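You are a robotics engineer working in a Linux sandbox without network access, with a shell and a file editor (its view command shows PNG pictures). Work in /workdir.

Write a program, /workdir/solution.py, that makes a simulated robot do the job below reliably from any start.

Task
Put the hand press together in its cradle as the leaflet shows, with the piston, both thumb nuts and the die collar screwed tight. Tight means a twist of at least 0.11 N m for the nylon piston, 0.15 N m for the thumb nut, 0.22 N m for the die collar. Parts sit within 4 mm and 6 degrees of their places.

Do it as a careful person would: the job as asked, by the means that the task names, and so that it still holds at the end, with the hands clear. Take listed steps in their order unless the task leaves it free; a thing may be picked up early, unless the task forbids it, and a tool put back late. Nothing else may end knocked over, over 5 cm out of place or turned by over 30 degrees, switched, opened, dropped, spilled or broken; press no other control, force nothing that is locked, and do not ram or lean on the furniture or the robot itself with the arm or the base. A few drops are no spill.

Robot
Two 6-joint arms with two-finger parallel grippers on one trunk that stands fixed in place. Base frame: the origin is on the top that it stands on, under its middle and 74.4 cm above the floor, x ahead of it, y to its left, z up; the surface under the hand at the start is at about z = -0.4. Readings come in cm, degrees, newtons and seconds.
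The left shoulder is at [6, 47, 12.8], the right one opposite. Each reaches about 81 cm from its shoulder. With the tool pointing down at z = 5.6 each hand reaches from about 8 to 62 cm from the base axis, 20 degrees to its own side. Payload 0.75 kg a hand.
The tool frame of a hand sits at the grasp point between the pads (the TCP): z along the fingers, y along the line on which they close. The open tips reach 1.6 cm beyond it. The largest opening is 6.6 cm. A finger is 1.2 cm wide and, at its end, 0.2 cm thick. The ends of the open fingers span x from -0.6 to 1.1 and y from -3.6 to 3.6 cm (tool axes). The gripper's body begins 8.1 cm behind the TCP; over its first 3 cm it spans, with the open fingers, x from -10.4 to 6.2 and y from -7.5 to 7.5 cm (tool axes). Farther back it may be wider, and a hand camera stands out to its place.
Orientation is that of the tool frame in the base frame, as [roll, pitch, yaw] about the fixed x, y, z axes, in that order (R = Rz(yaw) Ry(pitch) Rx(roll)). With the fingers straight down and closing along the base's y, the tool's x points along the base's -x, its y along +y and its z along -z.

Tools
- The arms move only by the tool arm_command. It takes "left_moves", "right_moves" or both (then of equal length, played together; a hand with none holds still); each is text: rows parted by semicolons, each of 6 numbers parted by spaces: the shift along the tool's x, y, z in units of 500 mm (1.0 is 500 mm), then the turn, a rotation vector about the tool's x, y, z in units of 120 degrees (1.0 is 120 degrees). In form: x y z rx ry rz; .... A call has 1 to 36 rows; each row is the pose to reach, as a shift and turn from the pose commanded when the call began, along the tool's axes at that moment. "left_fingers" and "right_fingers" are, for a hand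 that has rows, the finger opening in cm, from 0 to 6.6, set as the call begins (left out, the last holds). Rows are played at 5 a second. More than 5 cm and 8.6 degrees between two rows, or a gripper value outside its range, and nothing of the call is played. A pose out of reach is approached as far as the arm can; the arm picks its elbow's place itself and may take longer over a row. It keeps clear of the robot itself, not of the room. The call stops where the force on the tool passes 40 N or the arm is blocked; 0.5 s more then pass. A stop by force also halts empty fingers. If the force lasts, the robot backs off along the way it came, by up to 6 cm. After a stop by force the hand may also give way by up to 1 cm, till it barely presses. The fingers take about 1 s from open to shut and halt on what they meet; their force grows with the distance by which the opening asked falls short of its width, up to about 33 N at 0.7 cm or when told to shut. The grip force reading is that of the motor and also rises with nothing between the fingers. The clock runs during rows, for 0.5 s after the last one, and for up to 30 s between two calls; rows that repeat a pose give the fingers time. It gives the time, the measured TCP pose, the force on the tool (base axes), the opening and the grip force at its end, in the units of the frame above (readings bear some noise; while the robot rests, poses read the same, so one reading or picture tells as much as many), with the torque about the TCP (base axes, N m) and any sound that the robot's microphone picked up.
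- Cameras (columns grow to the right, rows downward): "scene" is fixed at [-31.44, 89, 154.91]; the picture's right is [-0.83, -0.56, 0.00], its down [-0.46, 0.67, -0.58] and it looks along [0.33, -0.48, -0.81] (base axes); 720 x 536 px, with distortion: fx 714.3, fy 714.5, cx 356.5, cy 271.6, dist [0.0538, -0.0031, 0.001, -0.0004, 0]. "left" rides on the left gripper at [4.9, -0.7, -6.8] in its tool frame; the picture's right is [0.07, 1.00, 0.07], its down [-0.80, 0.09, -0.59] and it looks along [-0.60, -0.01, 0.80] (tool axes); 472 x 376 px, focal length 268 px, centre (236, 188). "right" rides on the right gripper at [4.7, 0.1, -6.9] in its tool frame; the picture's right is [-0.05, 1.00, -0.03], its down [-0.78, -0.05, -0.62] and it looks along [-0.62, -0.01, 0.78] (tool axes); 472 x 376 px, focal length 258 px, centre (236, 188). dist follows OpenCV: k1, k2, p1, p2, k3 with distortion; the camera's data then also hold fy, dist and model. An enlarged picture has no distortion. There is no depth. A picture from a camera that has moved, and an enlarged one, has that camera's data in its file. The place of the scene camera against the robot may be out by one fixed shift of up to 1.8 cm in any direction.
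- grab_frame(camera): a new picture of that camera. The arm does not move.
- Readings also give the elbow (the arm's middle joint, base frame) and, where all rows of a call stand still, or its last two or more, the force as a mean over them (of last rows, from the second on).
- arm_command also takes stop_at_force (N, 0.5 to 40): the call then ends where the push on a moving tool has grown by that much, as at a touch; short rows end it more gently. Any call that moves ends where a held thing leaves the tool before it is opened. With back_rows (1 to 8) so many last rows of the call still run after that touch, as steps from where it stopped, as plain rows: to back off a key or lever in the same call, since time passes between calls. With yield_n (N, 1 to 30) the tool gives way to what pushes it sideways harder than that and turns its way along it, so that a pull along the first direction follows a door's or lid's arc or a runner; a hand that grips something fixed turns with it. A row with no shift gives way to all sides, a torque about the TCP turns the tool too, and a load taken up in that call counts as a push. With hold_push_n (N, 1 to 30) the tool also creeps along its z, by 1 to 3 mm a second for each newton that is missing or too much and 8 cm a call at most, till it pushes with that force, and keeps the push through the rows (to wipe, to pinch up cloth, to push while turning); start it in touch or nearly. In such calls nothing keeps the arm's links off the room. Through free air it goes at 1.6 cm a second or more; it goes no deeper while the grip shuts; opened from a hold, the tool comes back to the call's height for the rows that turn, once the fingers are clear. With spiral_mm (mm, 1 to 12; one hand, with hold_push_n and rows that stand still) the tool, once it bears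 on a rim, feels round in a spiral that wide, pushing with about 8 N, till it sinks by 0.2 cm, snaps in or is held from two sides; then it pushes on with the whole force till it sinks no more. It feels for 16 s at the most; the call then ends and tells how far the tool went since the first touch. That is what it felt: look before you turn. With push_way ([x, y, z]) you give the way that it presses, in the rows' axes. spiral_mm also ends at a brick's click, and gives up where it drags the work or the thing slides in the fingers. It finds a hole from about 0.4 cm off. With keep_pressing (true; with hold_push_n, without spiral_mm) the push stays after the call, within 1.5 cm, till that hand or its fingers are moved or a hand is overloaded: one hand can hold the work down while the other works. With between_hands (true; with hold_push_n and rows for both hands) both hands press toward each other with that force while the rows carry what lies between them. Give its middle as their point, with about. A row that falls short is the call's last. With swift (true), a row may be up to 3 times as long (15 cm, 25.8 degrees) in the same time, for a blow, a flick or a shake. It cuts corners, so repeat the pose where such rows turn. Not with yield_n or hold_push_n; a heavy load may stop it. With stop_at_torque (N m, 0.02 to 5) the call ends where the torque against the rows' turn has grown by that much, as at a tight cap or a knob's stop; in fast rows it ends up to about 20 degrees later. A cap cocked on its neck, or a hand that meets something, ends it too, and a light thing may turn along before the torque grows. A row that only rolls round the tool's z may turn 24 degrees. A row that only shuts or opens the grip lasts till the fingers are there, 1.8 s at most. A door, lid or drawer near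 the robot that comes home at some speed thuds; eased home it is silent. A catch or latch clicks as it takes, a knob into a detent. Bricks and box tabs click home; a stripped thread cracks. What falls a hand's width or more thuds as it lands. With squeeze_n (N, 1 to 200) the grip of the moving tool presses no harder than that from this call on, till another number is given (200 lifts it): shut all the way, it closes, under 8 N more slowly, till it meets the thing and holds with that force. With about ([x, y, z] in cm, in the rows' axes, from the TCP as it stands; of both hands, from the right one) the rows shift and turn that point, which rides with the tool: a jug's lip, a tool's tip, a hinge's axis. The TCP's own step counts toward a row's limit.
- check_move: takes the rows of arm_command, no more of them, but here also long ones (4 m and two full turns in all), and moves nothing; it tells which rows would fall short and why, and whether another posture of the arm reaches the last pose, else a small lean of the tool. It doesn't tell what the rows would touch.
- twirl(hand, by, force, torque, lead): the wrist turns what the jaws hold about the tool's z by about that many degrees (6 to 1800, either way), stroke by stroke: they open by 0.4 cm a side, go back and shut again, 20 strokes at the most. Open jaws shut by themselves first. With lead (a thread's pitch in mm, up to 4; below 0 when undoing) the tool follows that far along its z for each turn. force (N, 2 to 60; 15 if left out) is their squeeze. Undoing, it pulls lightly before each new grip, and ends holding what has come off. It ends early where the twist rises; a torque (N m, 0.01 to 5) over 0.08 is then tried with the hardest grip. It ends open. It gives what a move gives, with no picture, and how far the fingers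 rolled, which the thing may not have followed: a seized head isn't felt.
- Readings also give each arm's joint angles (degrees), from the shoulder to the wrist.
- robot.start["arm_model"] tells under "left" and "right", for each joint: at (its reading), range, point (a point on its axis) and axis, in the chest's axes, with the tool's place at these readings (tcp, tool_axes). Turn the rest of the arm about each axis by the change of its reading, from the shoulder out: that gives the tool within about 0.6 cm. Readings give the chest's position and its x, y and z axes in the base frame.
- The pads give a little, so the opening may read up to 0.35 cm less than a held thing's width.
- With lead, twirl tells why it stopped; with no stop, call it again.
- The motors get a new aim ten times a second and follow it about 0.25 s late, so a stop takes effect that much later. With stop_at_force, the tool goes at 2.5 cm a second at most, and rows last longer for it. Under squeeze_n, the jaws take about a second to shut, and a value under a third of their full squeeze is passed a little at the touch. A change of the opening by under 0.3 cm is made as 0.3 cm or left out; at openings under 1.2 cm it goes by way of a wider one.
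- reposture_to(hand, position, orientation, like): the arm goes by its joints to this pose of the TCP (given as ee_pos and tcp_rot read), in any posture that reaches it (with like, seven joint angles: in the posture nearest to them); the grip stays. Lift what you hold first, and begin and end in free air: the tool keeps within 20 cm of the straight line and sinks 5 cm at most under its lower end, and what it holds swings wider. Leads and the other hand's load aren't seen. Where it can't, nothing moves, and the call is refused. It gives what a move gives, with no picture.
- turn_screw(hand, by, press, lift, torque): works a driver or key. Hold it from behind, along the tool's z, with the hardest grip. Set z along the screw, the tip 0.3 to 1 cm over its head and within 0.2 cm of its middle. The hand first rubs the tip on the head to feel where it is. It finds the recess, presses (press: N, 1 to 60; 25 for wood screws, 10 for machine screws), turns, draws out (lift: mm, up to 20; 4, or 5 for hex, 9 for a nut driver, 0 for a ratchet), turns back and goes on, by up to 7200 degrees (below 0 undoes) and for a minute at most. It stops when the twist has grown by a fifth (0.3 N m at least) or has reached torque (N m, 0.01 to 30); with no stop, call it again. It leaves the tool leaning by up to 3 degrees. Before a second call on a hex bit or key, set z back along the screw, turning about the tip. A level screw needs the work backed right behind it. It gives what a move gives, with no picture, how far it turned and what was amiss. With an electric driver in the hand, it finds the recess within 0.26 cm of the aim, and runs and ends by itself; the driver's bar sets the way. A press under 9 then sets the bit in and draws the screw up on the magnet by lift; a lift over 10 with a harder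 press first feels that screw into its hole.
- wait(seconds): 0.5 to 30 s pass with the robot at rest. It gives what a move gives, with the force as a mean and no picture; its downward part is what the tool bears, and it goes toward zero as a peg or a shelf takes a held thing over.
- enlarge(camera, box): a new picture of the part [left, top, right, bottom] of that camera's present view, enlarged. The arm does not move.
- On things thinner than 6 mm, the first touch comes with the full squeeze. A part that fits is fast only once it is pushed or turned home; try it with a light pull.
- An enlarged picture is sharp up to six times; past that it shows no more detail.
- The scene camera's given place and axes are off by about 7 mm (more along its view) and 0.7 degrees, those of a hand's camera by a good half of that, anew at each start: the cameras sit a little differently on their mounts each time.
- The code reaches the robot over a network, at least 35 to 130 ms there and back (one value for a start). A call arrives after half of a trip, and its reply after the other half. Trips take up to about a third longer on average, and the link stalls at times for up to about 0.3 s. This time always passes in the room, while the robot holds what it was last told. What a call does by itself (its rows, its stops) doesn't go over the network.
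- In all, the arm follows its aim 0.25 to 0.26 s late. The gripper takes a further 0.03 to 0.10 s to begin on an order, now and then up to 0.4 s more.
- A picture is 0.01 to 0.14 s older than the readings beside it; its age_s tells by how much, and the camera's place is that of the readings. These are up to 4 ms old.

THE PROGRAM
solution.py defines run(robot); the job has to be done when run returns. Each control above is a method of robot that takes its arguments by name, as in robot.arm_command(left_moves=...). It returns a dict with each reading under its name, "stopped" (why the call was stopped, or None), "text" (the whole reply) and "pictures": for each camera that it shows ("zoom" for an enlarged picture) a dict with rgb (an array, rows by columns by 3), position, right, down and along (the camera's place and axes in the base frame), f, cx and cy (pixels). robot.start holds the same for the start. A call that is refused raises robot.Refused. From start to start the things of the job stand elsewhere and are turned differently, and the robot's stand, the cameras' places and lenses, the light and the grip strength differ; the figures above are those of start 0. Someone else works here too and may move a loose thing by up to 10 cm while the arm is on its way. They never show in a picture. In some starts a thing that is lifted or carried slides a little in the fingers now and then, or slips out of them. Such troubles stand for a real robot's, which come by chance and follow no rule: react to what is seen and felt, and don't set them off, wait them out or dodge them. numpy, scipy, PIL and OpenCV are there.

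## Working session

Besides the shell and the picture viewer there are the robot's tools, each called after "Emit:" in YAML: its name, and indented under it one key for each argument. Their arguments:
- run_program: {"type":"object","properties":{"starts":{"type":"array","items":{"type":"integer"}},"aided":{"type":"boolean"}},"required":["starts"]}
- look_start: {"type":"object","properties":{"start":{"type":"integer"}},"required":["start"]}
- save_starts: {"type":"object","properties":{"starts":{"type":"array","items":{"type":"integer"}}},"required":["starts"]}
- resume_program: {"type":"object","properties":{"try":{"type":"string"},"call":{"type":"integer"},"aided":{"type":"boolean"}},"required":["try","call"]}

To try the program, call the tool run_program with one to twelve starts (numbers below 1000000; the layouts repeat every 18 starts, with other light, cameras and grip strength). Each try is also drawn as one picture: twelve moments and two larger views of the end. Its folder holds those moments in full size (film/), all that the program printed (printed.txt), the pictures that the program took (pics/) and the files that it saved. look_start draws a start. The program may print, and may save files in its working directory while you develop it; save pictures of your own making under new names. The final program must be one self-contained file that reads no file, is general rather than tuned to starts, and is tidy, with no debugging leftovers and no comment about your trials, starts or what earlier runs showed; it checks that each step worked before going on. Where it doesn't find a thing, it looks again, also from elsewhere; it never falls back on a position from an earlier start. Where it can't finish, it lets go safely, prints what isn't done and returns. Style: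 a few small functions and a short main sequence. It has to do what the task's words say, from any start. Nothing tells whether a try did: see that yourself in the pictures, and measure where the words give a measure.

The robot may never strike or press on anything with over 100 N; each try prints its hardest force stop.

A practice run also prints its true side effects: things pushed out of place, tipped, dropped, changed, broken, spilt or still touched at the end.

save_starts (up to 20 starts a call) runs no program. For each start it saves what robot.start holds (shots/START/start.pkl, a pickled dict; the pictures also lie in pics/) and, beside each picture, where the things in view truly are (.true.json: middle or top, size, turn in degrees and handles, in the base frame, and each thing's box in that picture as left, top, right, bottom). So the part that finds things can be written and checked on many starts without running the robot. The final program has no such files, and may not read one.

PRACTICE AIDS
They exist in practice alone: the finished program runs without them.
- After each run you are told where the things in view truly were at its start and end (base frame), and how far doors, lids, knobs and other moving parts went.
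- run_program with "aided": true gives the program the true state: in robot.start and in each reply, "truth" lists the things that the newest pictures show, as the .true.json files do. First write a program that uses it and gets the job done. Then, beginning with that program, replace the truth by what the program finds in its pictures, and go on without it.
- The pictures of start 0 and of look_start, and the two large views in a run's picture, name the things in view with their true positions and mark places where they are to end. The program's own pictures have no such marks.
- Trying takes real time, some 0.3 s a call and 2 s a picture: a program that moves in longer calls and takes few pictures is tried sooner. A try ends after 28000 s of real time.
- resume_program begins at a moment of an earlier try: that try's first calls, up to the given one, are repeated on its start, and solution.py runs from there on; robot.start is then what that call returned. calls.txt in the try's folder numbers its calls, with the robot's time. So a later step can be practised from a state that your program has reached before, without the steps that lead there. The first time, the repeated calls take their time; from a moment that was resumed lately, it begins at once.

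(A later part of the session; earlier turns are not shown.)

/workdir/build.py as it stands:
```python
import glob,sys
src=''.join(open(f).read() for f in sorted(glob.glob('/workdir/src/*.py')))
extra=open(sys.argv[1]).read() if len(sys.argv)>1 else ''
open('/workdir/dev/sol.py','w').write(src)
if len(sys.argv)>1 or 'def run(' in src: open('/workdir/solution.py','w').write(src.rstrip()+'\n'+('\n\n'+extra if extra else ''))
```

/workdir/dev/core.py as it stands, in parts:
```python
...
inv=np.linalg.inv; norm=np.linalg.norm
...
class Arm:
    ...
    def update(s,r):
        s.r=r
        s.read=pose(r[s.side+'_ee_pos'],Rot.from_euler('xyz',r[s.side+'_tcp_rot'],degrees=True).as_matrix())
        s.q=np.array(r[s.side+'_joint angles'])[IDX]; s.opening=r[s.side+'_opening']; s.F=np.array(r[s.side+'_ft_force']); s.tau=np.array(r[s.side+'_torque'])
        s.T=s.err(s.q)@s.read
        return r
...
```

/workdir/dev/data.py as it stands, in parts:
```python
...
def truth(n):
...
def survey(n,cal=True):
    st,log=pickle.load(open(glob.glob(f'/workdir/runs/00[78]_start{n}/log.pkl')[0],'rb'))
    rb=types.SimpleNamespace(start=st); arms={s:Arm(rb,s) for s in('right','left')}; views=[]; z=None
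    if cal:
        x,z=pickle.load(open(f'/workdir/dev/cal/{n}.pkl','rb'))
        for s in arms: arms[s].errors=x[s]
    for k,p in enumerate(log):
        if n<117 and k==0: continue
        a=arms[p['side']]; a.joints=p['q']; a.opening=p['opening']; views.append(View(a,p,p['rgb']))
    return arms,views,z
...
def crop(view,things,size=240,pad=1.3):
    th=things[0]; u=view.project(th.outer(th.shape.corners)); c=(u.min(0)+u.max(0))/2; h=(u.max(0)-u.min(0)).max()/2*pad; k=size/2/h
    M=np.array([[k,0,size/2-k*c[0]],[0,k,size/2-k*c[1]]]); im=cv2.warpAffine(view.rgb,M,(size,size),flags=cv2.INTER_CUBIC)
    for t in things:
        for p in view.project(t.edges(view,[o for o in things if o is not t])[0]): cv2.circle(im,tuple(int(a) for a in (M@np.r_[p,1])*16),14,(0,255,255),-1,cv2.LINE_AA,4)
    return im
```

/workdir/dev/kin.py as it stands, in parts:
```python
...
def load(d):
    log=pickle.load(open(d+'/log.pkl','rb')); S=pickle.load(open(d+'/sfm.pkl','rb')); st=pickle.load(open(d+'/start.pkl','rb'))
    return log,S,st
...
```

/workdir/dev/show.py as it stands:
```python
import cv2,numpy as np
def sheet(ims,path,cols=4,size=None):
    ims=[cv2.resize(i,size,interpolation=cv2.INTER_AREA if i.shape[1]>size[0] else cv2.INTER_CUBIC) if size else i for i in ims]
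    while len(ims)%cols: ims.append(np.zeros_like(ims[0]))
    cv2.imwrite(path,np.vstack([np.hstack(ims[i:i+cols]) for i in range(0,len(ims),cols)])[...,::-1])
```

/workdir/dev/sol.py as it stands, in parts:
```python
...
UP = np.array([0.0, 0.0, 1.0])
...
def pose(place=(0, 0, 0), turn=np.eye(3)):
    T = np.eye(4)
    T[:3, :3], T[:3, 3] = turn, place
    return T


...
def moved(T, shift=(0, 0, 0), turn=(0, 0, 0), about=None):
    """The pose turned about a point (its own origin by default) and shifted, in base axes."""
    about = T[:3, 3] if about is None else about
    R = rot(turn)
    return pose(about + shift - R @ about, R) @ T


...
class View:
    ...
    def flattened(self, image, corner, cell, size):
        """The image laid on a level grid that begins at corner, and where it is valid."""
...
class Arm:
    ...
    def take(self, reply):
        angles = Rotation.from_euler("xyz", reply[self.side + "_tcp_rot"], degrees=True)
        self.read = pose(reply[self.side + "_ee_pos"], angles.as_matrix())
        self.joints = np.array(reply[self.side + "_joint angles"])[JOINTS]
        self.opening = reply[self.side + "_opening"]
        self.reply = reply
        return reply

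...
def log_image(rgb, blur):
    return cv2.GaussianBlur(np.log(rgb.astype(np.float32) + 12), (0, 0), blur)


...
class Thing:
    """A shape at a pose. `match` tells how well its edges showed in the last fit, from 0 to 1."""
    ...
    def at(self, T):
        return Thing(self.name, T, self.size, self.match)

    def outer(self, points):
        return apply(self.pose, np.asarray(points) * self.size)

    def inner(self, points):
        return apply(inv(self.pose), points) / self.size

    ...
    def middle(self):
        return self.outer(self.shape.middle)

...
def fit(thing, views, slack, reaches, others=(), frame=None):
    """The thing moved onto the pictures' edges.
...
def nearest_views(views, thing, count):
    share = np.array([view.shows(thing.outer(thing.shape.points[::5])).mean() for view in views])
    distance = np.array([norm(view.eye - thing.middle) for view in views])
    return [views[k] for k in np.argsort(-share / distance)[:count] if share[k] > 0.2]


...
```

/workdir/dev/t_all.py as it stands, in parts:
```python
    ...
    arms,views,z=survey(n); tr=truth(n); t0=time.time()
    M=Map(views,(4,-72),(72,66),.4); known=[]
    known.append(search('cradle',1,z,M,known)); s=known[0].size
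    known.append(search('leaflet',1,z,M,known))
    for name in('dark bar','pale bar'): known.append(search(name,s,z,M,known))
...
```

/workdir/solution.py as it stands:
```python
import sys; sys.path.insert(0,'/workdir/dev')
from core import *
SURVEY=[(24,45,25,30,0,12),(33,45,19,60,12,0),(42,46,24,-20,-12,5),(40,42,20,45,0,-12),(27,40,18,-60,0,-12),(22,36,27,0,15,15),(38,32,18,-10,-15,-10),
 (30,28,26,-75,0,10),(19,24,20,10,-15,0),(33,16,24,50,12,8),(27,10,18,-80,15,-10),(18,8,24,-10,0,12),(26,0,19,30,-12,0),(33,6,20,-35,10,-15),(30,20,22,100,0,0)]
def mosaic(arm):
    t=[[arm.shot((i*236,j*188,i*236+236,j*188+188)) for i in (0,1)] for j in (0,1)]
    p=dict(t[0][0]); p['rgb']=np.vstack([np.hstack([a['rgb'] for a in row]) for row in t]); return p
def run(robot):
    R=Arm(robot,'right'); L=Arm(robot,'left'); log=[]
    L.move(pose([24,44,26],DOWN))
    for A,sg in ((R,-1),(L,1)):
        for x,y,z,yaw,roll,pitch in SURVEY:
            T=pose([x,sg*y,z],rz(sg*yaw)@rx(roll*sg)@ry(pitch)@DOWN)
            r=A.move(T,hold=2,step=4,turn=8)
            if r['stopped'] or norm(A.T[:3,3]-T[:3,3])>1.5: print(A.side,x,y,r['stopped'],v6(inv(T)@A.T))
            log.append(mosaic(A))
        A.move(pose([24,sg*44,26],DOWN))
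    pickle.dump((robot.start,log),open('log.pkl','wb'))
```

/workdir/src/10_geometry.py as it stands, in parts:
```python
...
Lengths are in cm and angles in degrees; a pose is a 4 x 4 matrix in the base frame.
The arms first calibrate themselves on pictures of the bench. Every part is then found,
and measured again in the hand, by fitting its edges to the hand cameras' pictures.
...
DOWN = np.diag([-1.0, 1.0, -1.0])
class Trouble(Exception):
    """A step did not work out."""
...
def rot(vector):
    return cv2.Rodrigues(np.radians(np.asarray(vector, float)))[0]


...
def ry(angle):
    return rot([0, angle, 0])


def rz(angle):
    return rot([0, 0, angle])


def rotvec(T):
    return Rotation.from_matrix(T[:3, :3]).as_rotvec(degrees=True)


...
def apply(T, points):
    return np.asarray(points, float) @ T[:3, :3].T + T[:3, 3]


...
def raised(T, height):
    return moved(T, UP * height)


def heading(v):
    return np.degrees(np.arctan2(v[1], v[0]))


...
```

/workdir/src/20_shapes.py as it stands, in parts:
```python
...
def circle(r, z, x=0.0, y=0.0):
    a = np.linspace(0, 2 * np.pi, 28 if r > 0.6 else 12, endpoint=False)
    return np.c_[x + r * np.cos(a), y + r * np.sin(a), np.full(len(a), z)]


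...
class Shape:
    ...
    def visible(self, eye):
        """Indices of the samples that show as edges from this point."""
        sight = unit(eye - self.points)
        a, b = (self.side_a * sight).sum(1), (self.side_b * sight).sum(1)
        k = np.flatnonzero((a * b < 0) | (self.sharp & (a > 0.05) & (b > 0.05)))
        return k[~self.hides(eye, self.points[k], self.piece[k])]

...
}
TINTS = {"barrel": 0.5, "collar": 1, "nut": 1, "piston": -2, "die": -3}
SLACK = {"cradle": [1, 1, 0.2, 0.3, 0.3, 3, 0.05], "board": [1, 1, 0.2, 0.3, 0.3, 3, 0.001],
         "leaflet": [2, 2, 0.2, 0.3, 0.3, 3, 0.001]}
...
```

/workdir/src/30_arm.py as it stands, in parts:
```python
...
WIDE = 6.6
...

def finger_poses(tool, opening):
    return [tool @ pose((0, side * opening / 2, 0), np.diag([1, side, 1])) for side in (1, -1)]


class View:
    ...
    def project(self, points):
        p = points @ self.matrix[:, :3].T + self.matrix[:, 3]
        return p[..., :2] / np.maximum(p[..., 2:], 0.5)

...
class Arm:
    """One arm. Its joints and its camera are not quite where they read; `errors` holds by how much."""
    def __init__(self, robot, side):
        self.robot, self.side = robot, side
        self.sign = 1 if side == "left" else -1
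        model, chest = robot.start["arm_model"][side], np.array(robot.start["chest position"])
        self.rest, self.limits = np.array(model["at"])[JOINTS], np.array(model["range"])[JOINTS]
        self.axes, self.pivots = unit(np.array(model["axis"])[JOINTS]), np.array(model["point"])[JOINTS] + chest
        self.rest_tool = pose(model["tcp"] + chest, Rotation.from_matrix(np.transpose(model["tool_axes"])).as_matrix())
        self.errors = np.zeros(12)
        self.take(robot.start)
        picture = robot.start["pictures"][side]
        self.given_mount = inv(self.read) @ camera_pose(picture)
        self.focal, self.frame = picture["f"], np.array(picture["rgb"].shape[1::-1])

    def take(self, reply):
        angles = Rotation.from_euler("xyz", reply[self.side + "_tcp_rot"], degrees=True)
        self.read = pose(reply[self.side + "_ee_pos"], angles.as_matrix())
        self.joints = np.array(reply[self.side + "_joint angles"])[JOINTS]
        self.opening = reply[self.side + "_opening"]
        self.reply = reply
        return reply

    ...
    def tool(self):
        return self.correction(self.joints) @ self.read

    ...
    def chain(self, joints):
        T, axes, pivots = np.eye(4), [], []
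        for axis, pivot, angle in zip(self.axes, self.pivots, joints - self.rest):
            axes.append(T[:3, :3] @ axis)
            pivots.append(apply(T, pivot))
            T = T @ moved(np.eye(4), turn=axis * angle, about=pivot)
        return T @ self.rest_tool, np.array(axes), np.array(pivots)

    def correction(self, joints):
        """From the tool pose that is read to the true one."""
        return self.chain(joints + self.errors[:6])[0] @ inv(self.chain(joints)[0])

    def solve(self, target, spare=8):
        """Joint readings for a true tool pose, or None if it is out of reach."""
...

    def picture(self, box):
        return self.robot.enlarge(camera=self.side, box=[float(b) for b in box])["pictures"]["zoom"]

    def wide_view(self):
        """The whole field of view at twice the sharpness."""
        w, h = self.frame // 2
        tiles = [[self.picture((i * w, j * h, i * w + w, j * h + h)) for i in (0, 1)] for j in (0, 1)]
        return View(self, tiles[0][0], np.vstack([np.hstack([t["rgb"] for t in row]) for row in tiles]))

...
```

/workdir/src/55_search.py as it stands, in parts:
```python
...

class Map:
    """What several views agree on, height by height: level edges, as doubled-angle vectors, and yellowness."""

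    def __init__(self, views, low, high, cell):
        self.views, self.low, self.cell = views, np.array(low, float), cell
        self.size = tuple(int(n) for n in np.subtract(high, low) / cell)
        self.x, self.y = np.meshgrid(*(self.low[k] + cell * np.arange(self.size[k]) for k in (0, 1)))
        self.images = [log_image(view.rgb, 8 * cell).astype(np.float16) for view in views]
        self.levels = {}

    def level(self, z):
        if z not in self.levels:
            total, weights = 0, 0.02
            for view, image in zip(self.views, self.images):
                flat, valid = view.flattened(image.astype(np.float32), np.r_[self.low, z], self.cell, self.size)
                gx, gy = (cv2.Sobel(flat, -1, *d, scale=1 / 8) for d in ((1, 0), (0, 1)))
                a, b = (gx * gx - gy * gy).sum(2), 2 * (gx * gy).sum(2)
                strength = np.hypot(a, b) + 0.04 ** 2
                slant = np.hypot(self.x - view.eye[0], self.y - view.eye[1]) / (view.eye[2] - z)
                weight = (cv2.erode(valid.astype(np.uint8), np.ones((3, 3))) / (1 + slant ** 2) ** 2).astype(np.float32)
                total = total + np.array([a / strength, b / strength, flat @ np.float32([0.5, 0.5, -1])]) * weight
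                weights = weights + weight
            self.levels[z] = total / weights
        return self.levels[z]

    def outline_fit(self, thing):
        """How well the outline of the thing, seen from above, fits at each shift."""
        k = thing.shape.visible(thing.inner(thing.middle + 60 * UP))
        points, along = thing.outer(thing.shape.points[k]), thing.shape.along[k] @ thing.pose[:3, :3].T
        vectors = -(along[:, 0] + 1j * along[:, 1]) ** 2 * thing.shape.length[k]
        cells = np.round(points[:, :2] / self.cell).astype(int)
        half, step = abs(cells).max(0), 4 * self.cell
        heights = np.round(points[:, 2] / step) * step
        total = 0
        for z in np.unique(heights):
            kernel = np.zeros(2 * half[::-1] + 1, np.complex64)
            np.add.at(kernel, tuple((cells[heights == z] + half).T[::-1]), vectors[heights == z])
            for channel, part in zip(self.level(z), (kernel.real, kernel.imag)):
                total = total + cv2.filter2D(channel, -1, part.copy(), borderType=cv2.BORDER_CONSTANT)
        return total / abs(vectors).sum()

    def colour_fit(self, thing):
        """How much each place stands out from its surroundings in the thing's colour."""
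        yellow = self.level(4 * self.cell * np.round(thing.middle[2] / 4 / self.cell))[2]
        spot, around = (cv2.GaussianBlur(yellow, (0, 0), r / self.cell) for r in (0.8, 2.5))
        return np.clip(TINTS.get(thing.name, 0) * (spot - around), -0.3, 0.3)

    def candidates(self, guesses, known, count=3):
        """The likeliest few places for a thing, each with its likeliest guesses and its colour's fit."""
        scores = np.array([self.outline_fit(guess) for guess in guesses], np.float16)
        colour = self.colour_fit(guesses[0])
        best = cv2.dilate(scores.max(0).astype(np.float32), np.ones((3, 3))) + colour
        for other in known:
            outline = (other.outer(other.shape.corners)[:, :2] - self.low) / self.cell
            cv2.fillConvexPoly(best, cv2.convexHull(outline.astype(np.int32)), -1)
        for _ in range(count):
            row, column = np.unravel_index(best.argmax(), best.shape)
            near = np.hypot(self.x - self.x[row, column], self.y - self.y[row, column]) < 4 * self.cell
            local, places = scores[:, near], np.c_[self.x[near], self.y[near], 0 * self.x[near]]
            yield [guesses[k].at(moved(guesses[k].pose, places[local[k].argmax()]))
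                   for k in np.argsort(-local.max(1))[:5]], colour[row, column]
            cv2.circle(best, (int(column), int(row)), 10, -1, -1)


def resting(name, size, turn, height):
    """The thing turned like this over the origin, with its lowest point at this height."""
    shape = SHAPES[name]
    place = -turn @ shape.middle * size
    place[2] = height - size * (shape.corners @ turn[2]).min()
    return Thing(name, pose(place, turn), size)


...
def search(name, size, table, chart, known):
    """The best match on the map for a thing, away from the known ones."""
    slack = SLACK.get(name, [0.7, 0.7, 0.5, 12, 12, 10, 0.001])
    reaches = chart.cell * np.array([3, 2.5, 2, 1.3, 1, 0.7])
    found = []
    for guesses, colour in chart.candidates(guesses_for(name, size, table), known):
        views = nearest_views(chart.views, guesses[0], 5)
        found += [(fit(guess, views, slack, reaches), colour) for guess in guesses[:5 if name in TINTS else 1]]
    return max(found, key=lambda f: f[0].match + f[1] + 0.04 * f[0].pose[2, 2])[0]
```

```bash
cd /workdir; python3 - <<'E'
p='/workdir/src/55_search.py'; s=open(p).read()
a=s.index('class Map:'); b=s.index('def resting(')
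s=s[:a]+'''class Map:
    """What several views agree on, height by height: level edges, as doubled-angle vectors, and colour."""

    def __init__(self, views, low, high, cell):
        self.views, self.low, self.cell = views, np.array(low, float), cell
        self.size = tuple(int(n) for n in np.subtract(high, low) / cell)
        self.x, self.y = np.meshgrid(*(self.low[k] + cell * np.arange(self.size[k]) for k in (0, 1)))
        self.places = np.c_[self.x.ravel(), self.y.ravel(), np.zeros(self.x.size)]
        self.images = [log_image(view.rgb, 8 * cell).astype(np.float16) for view in views]
        self.levels = {}

    def level(self, height):
        z = 4 * self.cell * round(height / (4 * self.cell))
        if z not in self.levels:
            edges, colours, weights = 0, 0, 0.02
            for view, image in zip(self.views, self.images):
                flat, valid = view.flattened(image.astype(np.float32), np.r_[self.low, z], self.cell, self.size)
                slope = ((cv2.Sobel(flat, -1, 1, 0) + 1j * cv2.Sobel(flat, -1, 0, 1)) ** 2).sum(2)
                slant = np.hypot(self.x - view.eye[0], self.y - view.eye[1]) / (view.eye[2] - z)
                weight = (cv2.erode(valid.astype(np.uint8), np.ones((3, 3))) / (1 + slant ** 2) ** 2).astype(np.float32)
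                edges = edges + weight * slope / (abs(slope) + 0.1)
                colours, weights = colours + weight[..., None] * flat, weights + weight
            self.levels[z] = edges / weights, colours / weights[..., None]
        return self.levels[z]

    def outline_fit(self, thing, cells):
        """How well the outline of the thing, seen from above, fits when it is shifted to these cells."""
        k = thing.shape.visible(thing.inner(thing.middle + 60 * UP))
        k = k[thing.outer(thing.shape.points[k])[:, 2] < 8][::1 + len(k) // 120]
        points, along = thing.outer(thing.shape.points[k]), thing.shape.along[k] @ thing.pose[:3, :3].T
        vectors = (-(along[:, 0] - 1j * along[:, 1]) ** 2 * thing.shape.length[k]).astype(np.complex64)
        offsets = np.round(points[:, :2] / self.cell).astype(int) @ (1, self.size[0])
        return sum(vector * self.level(z)[0].take(cells + offset, mode="clip")
                   for vector, offset, z in zip(vectors, offsets, points[:, 2])).real / abs(vectors).sum()

    def colour_fit(self, thing):
        """How much each cell stands out from its surroundings in the thing's colour."""
        tint = self.level(thing.middle[2])[1] @ np.float32(TINTS.get(thing.name, (0, 0, 0)))
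        return (cv2.GaussianBlur(tint, (0, 0), 5) - cv2.GaussianBlur(tint, (0, 0), 16)).ravel()

    def candidates(self, guesses, known, count=3):
        """The likeliest few places for a thing, each with its likeliest guesses and its colour's fit."""
        taken = np.zeros(self.size[::-1], np.uint8)
        for other in known:
            outline = (other.outer(other.shape.corners)[:, :2] - self.low) / self.cell
            cv2.fillConvexPoly(taken, cv2.convexHull(outline.astype(np.int32)), 1)
        colour = self.colour_fit(guesses[0]) - taken.ravel()
        cells = np.flatnonzero(colour >= np.sort(colour)[-5000:][0])
        colour, places = np.minimum(colour[cells], 0.3), self.places[cells]
        scores = np.array([self.outline_fit(guess, cells) for guess in guesses]) + colour
        for _ in range(count):
            best = scores.max(0).argmax()
            distance = norm(places - places[best], axis=1) / self.cell
            local = np.where(distance < 4, scores, -1)
            yield [guesses[k].at(moved(guesses[k].pose, places[local[k].argmax()]))
                   for k in np.argsort(-local.max(1))[:5]], colour[best]
            scores[:, distance < 10] = -1


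'''+s[b:]
s=s.replace("guesses[:5 if name in TINTS else 1]","guesses[:1 if name in SLACK else 5]")
open(p,'w').write(s)
p='/workdir/src/20_shapes.py'; s=open(p).read()
s=s.replace('''TINTS = {"barrel": 0.5, "collar": 1, "nut": 1, "piston": -2, "die": -3}''','''TINTS = {"barrel": (0.25, 0.25, -0.5), "collar": (0.5, 0.5, -1), "nut": (0.5, 0.5, -1), "piston": (-0.9, -0.9, 2),
         "die": (-1.5, -1.5, 3), "pale bar": (0.1, 0.1, 0.3), "dark bar": (-0.3, -0.2, 0)}''')
open(p,'w').write(s)
p='/workdir/dev/t_all.py'; s=open(p).read()
s=s.replace("(72,66),.4)","(72,66),.45)").replace("search('leaflet',1,z,M,known)","search('leaflet',1,z,Map(views,(36,-45),(76,40),.45),known)")
open(p,'w').write(s)
E
python3 build.py; cd dev; export OMP_NUM_THREADS=1 OPENBLAS_NUM_THREADS=1; (timeout 570 python3 t_all.py 108 109 110 111 112 113 114 115 116 > /tmp/a.txt 2>&1 &  timeout 570 python3 t_all.py 117 118 119 120 121 122 123 124 125 > /tmp/b.txt 2>&1; wait); cat /tmp/a.txt /tmp/b.txt | sed 's/ D0\.[89]//g'
```

```text
108 s-0.001 crad 0.65 | leaf 0.78 | dark 0.69 | pale 0.74 | barr 0.67 | pist 0.76 | coll 0.73 | nut 0.67 T6 | nut 0.70 | die 0.62 | boar 0.58 t15
109 s-0.005 crad 0.61 | leaf 0.67 | dark 0.57 | pale 0.16 D104.4 T11 | barr 0.73 | pist 0.80 | coll 0.75 | nut 0.76 | nut 0.72 | die 0.70 | boar 0.66 t14
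110 s+0.003 crad 0.68 | leaf 0.63 | dark 0.71 | pale 0.75 | barr 0.75 | pist 0.80 | coll 0.78 | nut 0.79 | nut 0.73 | die 0.73 | boar 0.68 t14
111 s+0.000 crad 0.64 | leaf 0.81 | dark 0.63 | pale 0.14 D70.5 T7 | barr 0.74 | pist 0.69 | coll 0.79 | nut 0.74 | nut 0.77 | die 0.65 | boar 0.60 t15
112 s+0.002 crad 0.76 | leaf 0.72 D64.4 | dark 0.74 | pale 0.75 | barr 0.75 | pist 0.80 | coll 0.85 | nut 0.80 | nut 0.77 | die 0.69 | boar 0.69 t15
113 s+0.001 crad 0.67 | leaf 0.60 | dark 0.70 | pale 0.16 D13.1 T9 | barr 0.76 | pist 0.73 | coll 0.71 | nut 0.67 | nut 0.66 | die 0.69 | boar 0.62 t16
114 s-0.003 crad 0.64 | leaf 0.39 D1.2 | dark 0.74 | pale 0.87 | barr 0.73 | pist 0.75 | coll 0.79 | nut 0.75 | nut 0.71 | die 0.74 | boar 0.65 t16
115 s+0.001 crad 0.72 | leaf 0.62 | dark 0.79 | pale 0.25 D96.8 T7 | barr 0.77 | pist 0.78 | coll 0.78 | nut 0.77 | nut 0.75 | die 0.74 | boar 0.61 t16
116 s+0.002 crad 0.66 | leaf 0.61 | dark 0.77 | pale 0.23 D55.3 T12 | barr 0.68 | pist 0.51 | coll 0.68 | nut 0.72 | nut 0.59 | die 0.24 D26.9 T-26 | boar 0.63 t16
117 s+0.008 crad 0.64 | leaf 0.67 | dark 0.71 | pale 0.60 | barr 0.71 | pist 0.77 | coll 0.74 | nut 0.70 | nut 0.67 | die 0.69 | boar 0.58 t16
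118 s-0.001 crad 0.72 | leaf 0.58 D1.0 | dark 0.71 | pale 0.31 D59.2 T16 | barr 0.79 | pist 0.77 | coll 0.85 | nut 0.83 | nut 0.60 T-66 | die 0.72 | boar 0.67 t16
119 s-0.006 crad 0.68 | leaf 0.73 D1.0 | dark 0.78 | pale 0.84 | barr 0.74 | pist 0.76 | coll 0.72 | nut 0.76 | nut 0.73 | die 0.67 | boar 0.63 t15
120 s-0.010 crad 0.62 | leaf 0.57 | dark 0.67 | pale 0.77 | barr 0.76 | pist 0.78 | coll 0.81 | nut 0.83 | nut 0.78 | die 0.77 | boar 0.63 t16
121 s+0.002 crad 0.63 | leaf 0.70 | dark 0.70 | pale 0.81 | barr 0.75 | pist 0.73 | coll 0.79 | nut 0.75 | nut 0.68 | die 0.70 | boar 0.50 t16
122 s+0.003 crad 0.65 | leaf 0.60 | dark 0.76 | pale 0.84 | barr 0.78 | pist 0.82 | coll 0.80 | nut 0.79 | nut 0.77 | die 0.78 | boar 0.59 t16
123 s-0.002 crad 0.75 | leaf 0.61 | dark 0.78 | pale 0.82 | barr 0.74 | pist 0.71 | coll 0.75 | nut 0.78 | nut 0.76 | die 0.18 D8.2 T16 | boar 0.63 t17
124 s+0.002 crad 0.68 | leaf 0.78 | dark 0.71 | pale 0.21 D18.5 T6 | barr 0.74 | pist 0.74 | coll 0.59 | nut 0.72 | nut 0.66 | die 0.59 | boar 0.57 t17
125 s+0.001 crad 0.70 | leaf 0.68 | dark 0.76 | pale 0.83 | barr 0.71 | pist 0.81 | coll 0.82 | nut 0.78 | nut 0.64 | die 0.77 | boar 0.62 t17
```

```bash
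cd /workdir/dev; cat > t_col.py <<'E'
from data import *
import collections
D=collections.defaultdict(list)
for n in range(108,126):
    arms,views,z=survey(n); tr=truth(n)
    big=Map(views,(4,-72),(72,66),.45); sm=Map([v for v in views if v.eye[1]<15],(8,-70),(62,2),.15)
    for t in tr:
        if not t['kind'] or t['kind']=='cradle': continue
        M=big if 'bar' in t['kind'] and t['kind']!='barrel' else sm
        e,c=M.level(z+(.7 if M is sm else .6)); d=cv2.GaussianBlur(c,(0,0),5)-cv2.GaussianBlur(c,(0,0),16)
        en=cv2.GaussianBlur(abs(M.level(z+1.3)[0]),(0,0),8)
        i,j=((np.array(t['centre'][:2])-M.low)/M.cell).round().astype(int)
        D[t['kind']].append(np.r_[d[j,i],(en>en[j,i]).sum()])
for k,v in D.items():
    v=np.array(v); print(k,'mean',v.mean(0)[:3],'std',v.std(0)[:3],'energy rank max',np.sort(v[:,3])[-3:]); print('   lum',np.sort(v[:,:3].mean(1))[[0,1,2,-3,-2,-1]],'B-R',np.sort(v[:,2]-v[:,0])[[0,1,2,-3,-2,-1]],'B-G',np.sort(v[:,2]-v[:,1])[[0,1,2,-3,-2,-1]])
E
python3 t_col.py
```

```text
pale bar mean [0.14 0.13 0.17] std [0.07 0.07 0.08] energy rank max [ 7201.  7266. 10814.]
   lum [-0.04 -0.02  0.09  0.22  0.22  0.23] B-R [-0.05 -0.01 -0.01  0.05  0.08  0.09] B-G [-0.02 -0.01  0.    0.08  0.08  0.1 ]
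barrel mean [-0.08 -0.17 -0.69] std [0.11 0.12 0.15] energy rank max [26002. 33574. 34477.]
   lum [-0.53 -0.47 -0.44 -0.17 -0.16 -0.15] B-R [-0.84 -0.84 -0.79 -0.45 -0.38 -0.36] B-G [-0.76 -0.72 -0.71 -0.33 -0.32 -0.31]
dark bar mean [-0.23 -0.24 -0.19] std [0.06 0.06 0.06] energy rank max [ 9347.  9830. 12583.]
   lum [-0.34 -0.32 -0.3  -0.16 -0.16 -0.13] B-R [-0.01  0.01  0.01  0.07  0.09  0.09] B-G [0.01 0.02 0.02 0.07 0.08 0.09]
die mean [-0.01  0.04  0.12] std [0.06 0.06 0.07] energy rank max [ 8983. 15755. 25654.]
   lum [-0.08 -0.04 -0.04  0.12  0.12  0.13] B-R [0.06 0.07 0.09 0.17 0.17 0.18] B-G [0.04 0.05 0.06 0.11 0.12 0.13]
piston mean [0.17 0.2  0.27] std [0.1  0.11 0.12] energy rank max [10783. 20330. 28630.]
   lum [-0.01  0.05  0.08  0.34  0.36  0.37] B-R [0.07 0.07 0.07 0.14 0.15 0.18] B-G [0.04 0.05 0.06 0.11 0.11 0.13]
nut mean [-0.09 -0.13 -0.43] std [0.1  0.1  0.14] energy rank max [10217. 10495. 20332.]
   lum [-0.45 -0.42 -0.41 -0.06 -0.06 -0.03] B-R [-0.54 -0.54 -0.5  -0.19 -0.19 -0.16] B-G [-0.47 -0.46 -0.44 -0.15 -0.14 -0.12]
collar mean [-0.17 -0.21 -0.45] std [0.15 0.14 0.11] energy rank max [ 2913.  3981. 11112.]
   lum [-0.59 -0.4  -0.4  -0.12 -0.12 -0.1 ] B-R [-0.54 -0.54 -0.41 -0.17 -0.16 -0.12] B-G [-0.49 -0.42 -0.35 -0.14 -0.14 -0.08]
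```

```bash
cd /workdir; sed -i 's/np.sort(colour)\[-5000:\]\[0\]/np.sort(colour)[-30000:][0]/' src/55_search.py; sed -i 's/"piston": (-0.9, -0.9, 2),/"piston": (-1.5, 0, 1.7),/; s/"die": (-1.5, -1.5, 3), "pale bar": (0.1, 0.1, 0.3), "dark bar": (-0.3, -0.2, 0)/"die": (-1.5, 0, 1.5), "pale bar": (0.1, 0.1, 0.1), "dark bar": (-0.4, -0.4, 0)/' src/20_shapes.py
python3 build.py; cd dev; export OMP_NUM_THREADS=1 OPENBLAS_NUM_THREADS=1; (timeout 570 python3 t_all.py 108 109 110 111 112 113 114 115 116 > /tmp/a.txt 2>&1 &  timeout 570 python3 t_all.py 117 118 119 120 121 122 123 124 125 > /tmp/b.txt 2>&1; wait); cat /tmp/a.txt /tmp/b.txt | sed 's/ D0\.[89]//g' | awk -F'|' '{s=substr($1,1,3); for(i=1;i<=NF;i++) if($i ~ / [DT]/ || $i ~ / 0\.[0-4]/) s=s $i; print s, substr($NF,length($NF)-3)}'
```

```text
108 nut 0.67 T6   t17
109  t18
110  t18
111  t18
112 leaf 0.72 D64.4   t18
113  t19
114 leaf 0.39 D1.2   t18
115  t18
116 die 0.17 D10.9 T43   t18
117  t18
118 leaf 0.58 D1.0  nut 0.60 T-66   t19
119 leaf 0.73 D1.0   t19
120  t18
121  t19
122  t19
123  t20
124  t19
125  t19
```

```bash
cd /workdir/dev; python3 - <<'E'
from data import *
ims=[]
for n,kind in((116,'die'),(118,'nut')):
    arms,views,z=survey(n); t=[t for t in truth(n) if t['kind']==kind and t['tilt']>0][0]; print(t)
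    th=[Thing(*a) for a in pickle.load(open(f'cal/things{n}.pkl','rb')) if a[0]==kind]
    g=Thing(kind,pose(np.array(t['centre'])-[0,0,.7]),1); th=min(th,key=lambda a:norm(a.middle-t['centre']))
    if norm(th.middle-t['centre'])>1: th=g
    vs=nearest_views(views,g,6); ims+=[crop(v,[th],pad=2) for v in vs]+[np.zeros((240,240,3),np.uint8)]*(6-len(vs))
sheet(ims,'/tmp/o.png',6)
E
```

```text
{'name': 'steel die', 'centre': [44.8, -14.1, 1.2], 'size': [2.9, 2.9, 1.5], 'yaw': 140.0, 'tilt': 36, 'foot_top_z': [-0.6, 3.0], 'box': [348, 172, 359, 182], 'kind': 'die'}
{'name': 'thumb nut', 'centre': [50.6, -20.8, 0.4], 'size': [2.2, 2.2, 1.5], 'yaw': 92.0, 'tilt': 90, 'foot_top_z': [-1.0, 1.8], 'box': [477, 300, 487, 310], 'kind': 'nut'}
```

View /tmp/o.png

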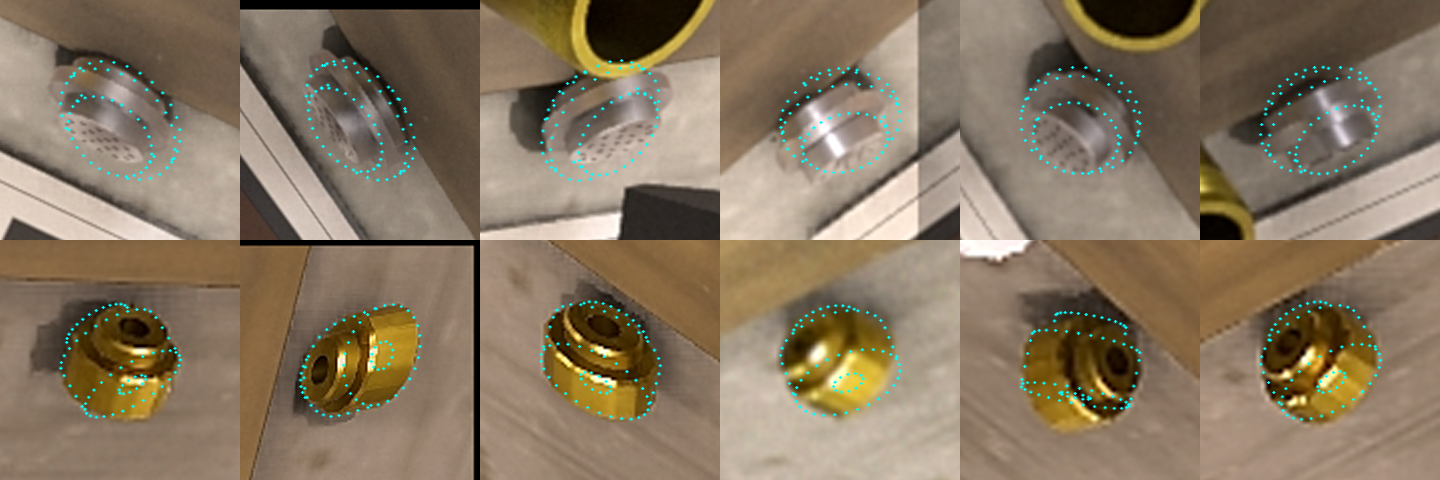

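```bash
cd /workdir; python3 - <<'E'
p='/workdir/src/30_arm.py'; s=open(p).read()
a=s.index('    def picture(self, box):')
s=s[:a]+'''    def play(self, steps, opening=None, **options):
        """One arm command; the steps are poses as seen from the tool."""
        rows = "; ".join(" ".join(f"{v:.6f}" for v in np.r_[T[:3, 3] / 50, rotvec(T) / 120]) for T in steps)
        if opening is not None:
            options[self.side + "_fingers"] = float(np.clip(opening, 0, WIDE))
        return self.take(self.robot.arm_command(**{self.side + "_moves": rows}, **options))

    def move(self, target, opening=None, pace=2.0, **options):
        """Straight to a true tool pose, by at most pace cm a row."""
        joints = self.solve(target, spare=0)
        step = inv(self.read) @ inv(self.correction(self.joints if joints is None else joints)) @ target
        count = int(np.clip(np.ceil(max(norm(step[:3, 3]) / pace, norm(rotvec(step)) / 6)), 1, 35))
        shares = [*np.arange(1, count + 1) / count, 1]
        return self.play([pose(step[:3, 3] * k, rot(rotvec(step) * k)) for k in shares], opening, **options)

    def settle(self, target, tolerance=0.04, **options):
        """The soft joints stop short, so the rest of the way is asked for again."""
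        for _ in range(5):
            if self.move(target, **options)["stopped"] or gap(self.tool, target) < tolerance:
                break
        return self.reply

    def route(self, start, end):
        """Tool poses between two sets of joint readings, with the height changing evenly."""
        first, last = self.chain(start)[0], self.chain(end)[0]
        count = int(2 + max(abs(end - start)[:3].max() / 3, abs(end - start).max() / 5, gap(first, last, 30) / 3))
        poses = [self.chain(start + k * (end - start))[0] for k in np.linspace(0, 1, count)]
        return [raised(T, z - T[2, 3]) for T, z in zip(poses, np.linspace(first[2, 3], last[2, 3], count))]

    def travel(self, target, opening=None):
        """Through free air to a true tool pose, on a way that suits the joints."""
        end = self.solve(target, spare=0)
        if end is None:
            raise Trouble("a pose is out of reach")
        poses = self.route(self.joints, end)
        for k in range(0, len(poses) - 1, 30):
            steps = [inv(poses[k]) @ T for T in poses[k + 1:k + 31]]
            if self.play(steps + steps[-1:], opening, stop_at_force=None)["stopped"]:
                raise Trouble(f"the {self.side} arm was stopped on its way")

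    def grip(self, opening):
        return self.play([np.eye(4)] * 2, opening)

'''+s[a:]
s=s.replace(", opening, stop_at_force=None)",", opening)")
open(p,'w').write(s)
p='/workdir/src/10_geometry.py'; s=open(p).read()
s=s.replace('''def heading(v):''','''def gap(A, B, lever=6):
    """How far two poses are apart, with their turn counted at the end of a lever."""
    return max(norm(A[:3, 3] - B[:3, 3]), lever * np.radians(norm(rotvec(A @ inv(B)))))


def heading(v):''')
open(p,'w').write(s)
E
mkdir -p exp; cat > dev/lab.py <<'E'
# helpers appended for experiments (uses the globals of the built solution)
import pickle,sys,os,time,glob
sys.path.insert(0,'/workdir/dev')
from show import sheet
np.set_printoptions(precision=2,suppress=True,linewidth=200)
def v6(T): return np.r_[T[:3,3],rotvec(T)]
def setup(robot,n):
    x,z=pickle.load(open(f'/workdir/dev/cal/{n}.pkl','rb'))
    if 'arm_model' not in robot.start or 'left' not in robot.start.get('pictures',{}):
        import types; st=pickle.load(open(glob.glob(f'/workdir/runs/00[78]_start{n}/log.pkl')[0],'rb'))[0]
        arms={s:Arm(types.SimpleNamespace(start=st),s) for s in x}
        for a in arms.values(): a.robot=robot; a.take(robot.start)
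    else: arms={s:Arm(robot,s) for s in x}
    for s in x: arms[s].errors=x[s]
    return arms,z,[Thing(*a) for a in pickle.load(open(f'/workdir/dev/cal/things{n}.pkl','rb'))]
IMS=[]
def snap(view,things,label=''):
    im=cv2.resize(view.rgb,(590,470),interpolation=cv2.INTER_AREA if view.rgb.shape[1]>600 else cv2.INTER_CUBIC); k=590/view.rgb.shape[1]
    for th,col in zip(things,[(0,255,255),(255,0,255),(0,255,0)]*9):
        for u in view.project(th.edges(view,[o for o in things if o is not th])[0]): cv2.circle(im,tuple(int(a) for a in ((u+.5)*k-.5)*16),14,col,-1,cv2.LINE_AA,4)
    cv2.putText(im,label,(5,20),0,.6,(255,0,0),2); IMS.append(im); sheet(list(IMS[-12:]),'sheet.png',3)
def say(arm,label=''):
    r=arm.reply; s=arm.side
    print('%-10s t%.0f'%(label,r['t']),arm.tool[:3,3],'F',np.array(r[s+'_ft_force']),'M',np.array(r[s+'_torque']),'open',r[s+'_opening'],r['stopped'] or '',flush=True)
def extra(r):
    print('   ',' | '.join(l for l in r['text'].split('\n') if not l.startswith(('left','right','t:','chest'))),flush=True)
E
cat > mk.sh <<'E'
#!/bin/bash
cd /workdir; cat dev/lab.py $1 > /tmp/extra.py; python3 build.py /tmp/extra.py
E
chmod +x mk.sh
cat > exp/e1.py <<'E'
def run(robot):
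    arms,z,things=setup(robot,108); L,R=arms['left'],arms['right']
    th={t.name:t for t in things}; cr,bar=th['cradle'],th['pale bar']; s=cr.size
    # look at the right gripper with the left camera
    R.travel(pose([33,-14,20],rz(0)@DOWN))
    for k,yaw in enumerate((0,90)):
        R.travel(pose([33,-14,20],rz(yaw)@DOWN))
        L.travel(pose([33,10,26],rz(-90)@ry(-45)@DOWN)); v=L.wide_view()
        im=v.rgb.copy()
        for a in np.arange(-12,13,2):
            for b in np.arange(-24,3,2):
                p=apply(R.tool,[a,0,b] if yaw==0 else [0,a,b]); u=v.project(p); cv2.circle(im,(int(u[0]),int(u[1])),3 if a==0 or b==0 else 1,(255,0,0) if a>=0 else (0,255,255),-1)
        cv2.imwrite(f'grip{k}.png',im[...,::-1])
    R.travel(pose([24,-40,24],DOWN))
    if bar.pose[1,0]<0: bar=bar.at(bar.pose@pose(turn=rz(180)))
    if cr.pose[1,0]<0: cr=cr.at(cr.pose@pose(turn=rz(180)))
    # tool x along bar +x ; tips 0.15 under the bar's bottom
    G=pose([9.0*s,0,1.0],ry(-10)@np.diag([1,-1,-1.]))@pose([-.35,0,0])
    L.travel(raised(bar.pose@G,12),WIDE); say(L,'hover')
    vs=[L.wide_view()]
    L.settle(raised(bar.pose@G,5),.1); vs.append(L.wide_view())
    b2=fit(bar,vs,[.5,.5,.3,1,1,2,.001],[.5,.3,.2,.15]); print('bar',v6(inv(bar.pose)@b2.pose),b2.match); bar=b2; snap(vs[1],[bar],'hover')
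    L.settle(raised(bar.pose@G,2),.1,opening=4.2); say(L,'above')
    L.settle(bar.pose@G,.06); say(L,'at')
    L.grip(0); say(L,'shut'); held=inv(L.tool)@bar.pose
    L.move(raised(L.tool,3),pace=1); say(L,'lift'); L.move(raised(L.tool,8)); say(L,'lift')
    v=L.wide_view(); b2=fit(bar.at(L.tool@held),[v],[.3,.1,.3,1,6,1,.001],[1,.6,.3,.2,.15],frame=L.tool); snap(v,[b2],'held')
    print('held',v6(inv(held)@inv(L.tool)@b2.pose),b2.match); held=inv(L.tool)@b2.pose
    goal=cr.pose@pose([0,0,4.16*s])
    L.travel(raised(goal@inv(held),10)); say(L,'over')
    for h in (10,6):
        L.settle(raised(goal@inv(held),h),.06); say(L,'over'); v=L.wide_view()
        b2=fit(bar.at(L.tool@held),[v],[.1,.05,.1,.5,2,.5,.001],[.4,.2,.15],frame=L.tool)
        print('held',v6(inv(held)@inv(L.tool)@b2.pose),b2.match); held=inv(L.tool)@b2.pose
        c2=fit(cr,[v],[.4,.4,.2,.3,.3,1,.001],[.5,.3,.2,.15],[b2]); print('cradle',v6(inv(cr.pose)@c2.pose),c2.match); cr=c2
        goal=cr.pose@pose([0,0,4.16*s]); snap(v,[b2,cr],'over')
    L.settle(raised(goal@inv(held),5.3),.04); say(L,'ready')
    for h in (4,3,2,1,.3,-.3,-.8):
        L.move(raised(goal@inv(held),h),pace=.5,stop_at_force=12); say(L,'down %g'%h); print('    ',v6(inv(goal)@L.tool@held))
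        if L.reply['stopped']: break
    snap(L.wide_view(),[bar.at(goal),cr],'seated')
    L.grip(3.6); say(L,'open'); L.move(raised(L.tool,8)); v=L.wide_view(); snap(v,[bar.at(goal),cr],'done')
    pickle.dump((cr.pose,goal),open('state.pkl','wb'))
E
./mk.sh exp/e1.py; python3 -c "import ast;ast.parse(open('solution.py').read())"
```

```text
(no output)
```

Emit:
run_program:
  starts: [108]

```text
start 108: the program ran to its end; ended at 78 s after 83 calls; force stops 0; side effects: none; picture: runs/009_start108/film.png
truly, at the start (base frame, cm): pale press bar middle [28.2, 40.1, 3.0], turned 90.0 degrees; brass barrel middle [44.0, -22.4, 3.2], turned -86.0 degrees; dark press bar middle [37.1, 38.8, 2.3], turned -90.0 degrees; steel die middle [24.0, -32.3, 1.1], turned -36.0 degrees; nylon piston middle [38.6, -38.0, 1.7], turned 60.0 degrees; thumb nut middle [32.4, -30.2, 1.1], turned 130.0 degrees; thumb nut middle [26.9, -25.8, 1.1], turned -135.0 degrees; die collar middle [29.5, -43.7, 1.2], turned -104.0 degrees; press cradle middle [28.6, -1.7, 4.1], turned -90.0 degrees; ribbed bar board middle [32.0, 39.4, 0.7], turned -97.0 degrees; brass parts board middle [34.2, -33.4, 0.7], turned -80.0 degrees; hand press leaflet middle [62.0, -9.2, 12.9], turned -95.0 degrees
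truly, at the end (base frame, cm): pale press bar middle [28.6, -1.7, 5.0], turned 90.0 degrees; brass barrel middle [44.0, -22.4, 3.2], turned -86.0 degrees; dark press bar middle [37.1, 38.8, 2.3], turned -90.0 degrees; steel die middle [24.0, -32.3, 1.1], turned -36.0 degrees; nylon piston middle [38.6, -38.0, 1.7], turned 60.0 degrees; thumb nut middle [32.4, -30.2, 1.1], turned 130.0 degrees; thumb nut middle [26.9, -25.8, 1.1], turned -135.0 degrees; die collar middle [29.5, -43.7, 1.2], turned -104.0 degrees; press cradle middle [28.6, -1.7, 4.1], turned -90.0 degrees; brass parts board middle [34.2, -33.4, 0.7], turned -80.0 degrees; ribbed bar board middle [32.0, 39.4, 0.7], turned -97.0 degrees; hand press leaflet middle [62.0, -9.2, 12.9], turned -95.0 degrees
hover      t22 [28.11 48.22 14.54] F [5.3 0.  1.7] M [-0.06 -0.1   0.  ] open 6.59 
bar [ 0.02 -0.01  0.01 -0.24 -0.08 -0.12] 0.7362627368547529
above      t32 [28.27 48.6   4.65] F [1.7 0.3 2.2] M [ 0.07  0.16 -0.01] open 4.2 
at         t37 [28.35 48.6   2.65] F [ 0.5 -0.4  0.7] M [-0.01  0.17  0.06] open 4.2 
shut       t38 [28.36 48.62  2.65] F [2.  0.5 0. ] M [-0.1  -0.12  0.03] open 2.35 
lift       t40 [27.95 48.68  5.2 ] F [ 1.1 -0.1 -6.8] M [ 0.1  -0.15 -0.04] open 2.35 
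lift       t42 [27.87 48.7  13.12] F [ 0.6 -0.1 -4. ] M [ 0.11 -0.14 -0.03] open 2.35 
held [ 0.06 -0.26 -0.51 -0.33 -2.56  0.09] 0.5098019450840128
over       t47 [28.88  7.19 14.87] F [-3.3  8.2 -2.3] M [-0.01 -0.01 -0.03] open 2.35 
over       t53 [28.36  7.01 14.6 ] F [ 0.3 -2.  -0.9] M [0.09 0.14 0.01] open 2.35 
held [ 0.03  0.04  0.38  0.17  1.84 -0.18] 0.7564098146751069
cradle [-0.02 -0.03  0.13  0.6  -0.09  0.12] 0.7913586955009829
over       t59 [28.53  6.78 10.74] F [-0.5  0.   0.1] M [ 0.22  0.02 -0.04] open 2.35 
held [-0.03  0.01 -0.04  0.45 -0.56  0.15] 0.7533835785398301
cradle [ 0.01  0.02 -0.01 -0.07 -0.04 -0.07] 0.7216553236207799
ready      t65 [28.49  6.79 10.24] F [ 3.  -7.6 -1.6] M [ 0.18  0.03 -0.01] open 2.35 
down 4     t66 [28.54  6.64  9.54] F [ 3.2 -5.4 -0.4] M [0.21 0.14 0.04] open 2.35 
     [-0.25 -0.03  4.9  -0.53  1.07  0.22]
down 3     t68 [28.55  6.76  8.63] F [-0.4  1.3  1.3] M [0.01 0.02 0.1 ] open 2.35 
     [-0.12 -0.02  3.92 -0.25  0.57  0.08]
down 2     t69 [28.56  6.92  6.63] F [-3.1  3.7  0.8] M [-0.07 -0.05  0.08] open 2.35 
     [ 0.05 -0.03  1.84  0.03  0.06  0.07]
down 1     t71 [28.56  6.83  6.02] F [-0.6 -0.5  1.5] M [0.22 0.12 0.09] open 2.35 
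     [-0.03 -0.03  1.23  0.12  0.05  0.1 ]
down 0.3   t72 [28.56  6.87  4.83] F [ 1.2 -1.7  1.2] M [0.17 0.12 0.08] open 2.35 
     [ 0.01 -0.03  0.03 -0.19 -0.05 -0.01]
down -0.3  t73 [28.58  6.87  4.7 ] F [-0.1 -0.3  2.7] M [0.24 0.   0.09] open 2.35 
     [ 0.   -0.05 -0.08 -0.19  0.05 -0.01]
down -0.8  t74 [28.57  6.89  4.6 ] F [-2.6  3.7 -1.2] M [-0.21 -0.09 -0.02] open 2.35 stopped in row 3 (left hand): the force on the tool changed by as much as was asked; the commanded pose now lies on the row's line, as far along as the tool got
     [ 0.02 -0.04 -0.17 -0.29  0.15 -0.02]
open       t76 [28.56  6.91  4.61] F [-2.2  2.6 -0.2] M [-0.13 -0.07 -0.03] open 3.56
```

View /workdir/runs/009_start108/sheet.png

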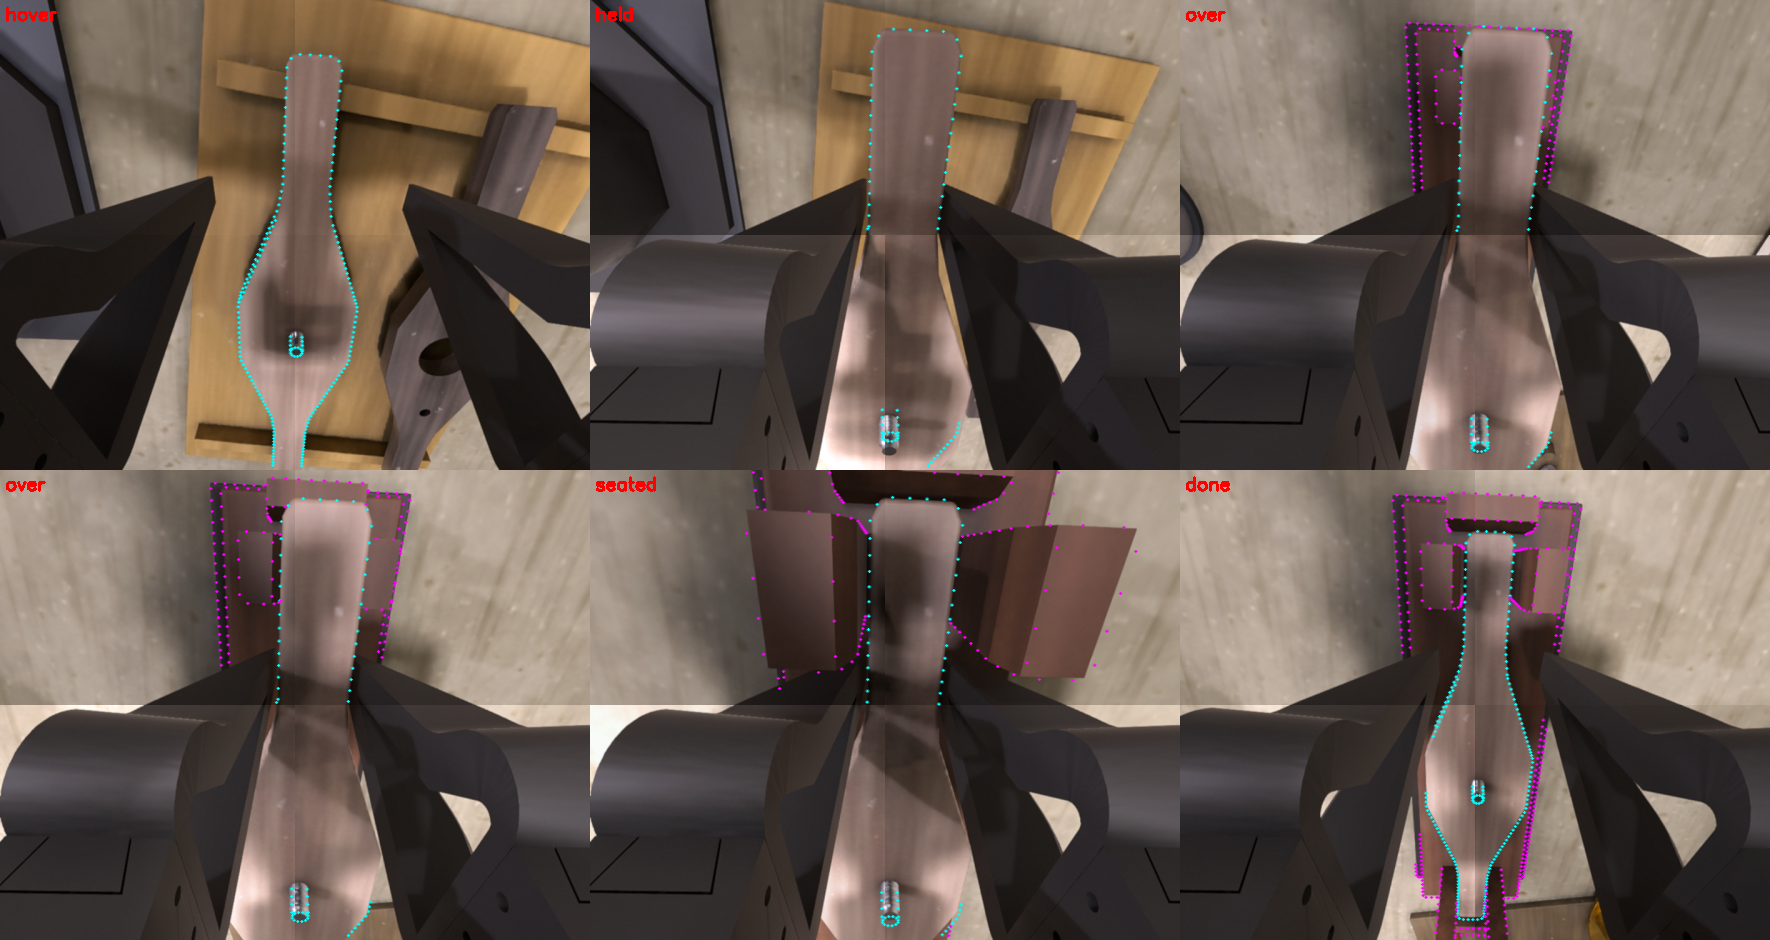

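```bash
cd /workdir/runs/009_start108; python3 -c "
import cv2,numpy as np
cv2.imwrite('/tmp/o.png',np.hstack([cv2.imread('grip0.png'),cv2.imread('grip1.png')]))"; tail -5 calls.txt | cut -c1-200
```

```text
79 77.8 s arm_command
80 78.0 s enlarge
81 78.1 s enlarge
82 78.3 s enlarge
83 78.4 s enlarge
```

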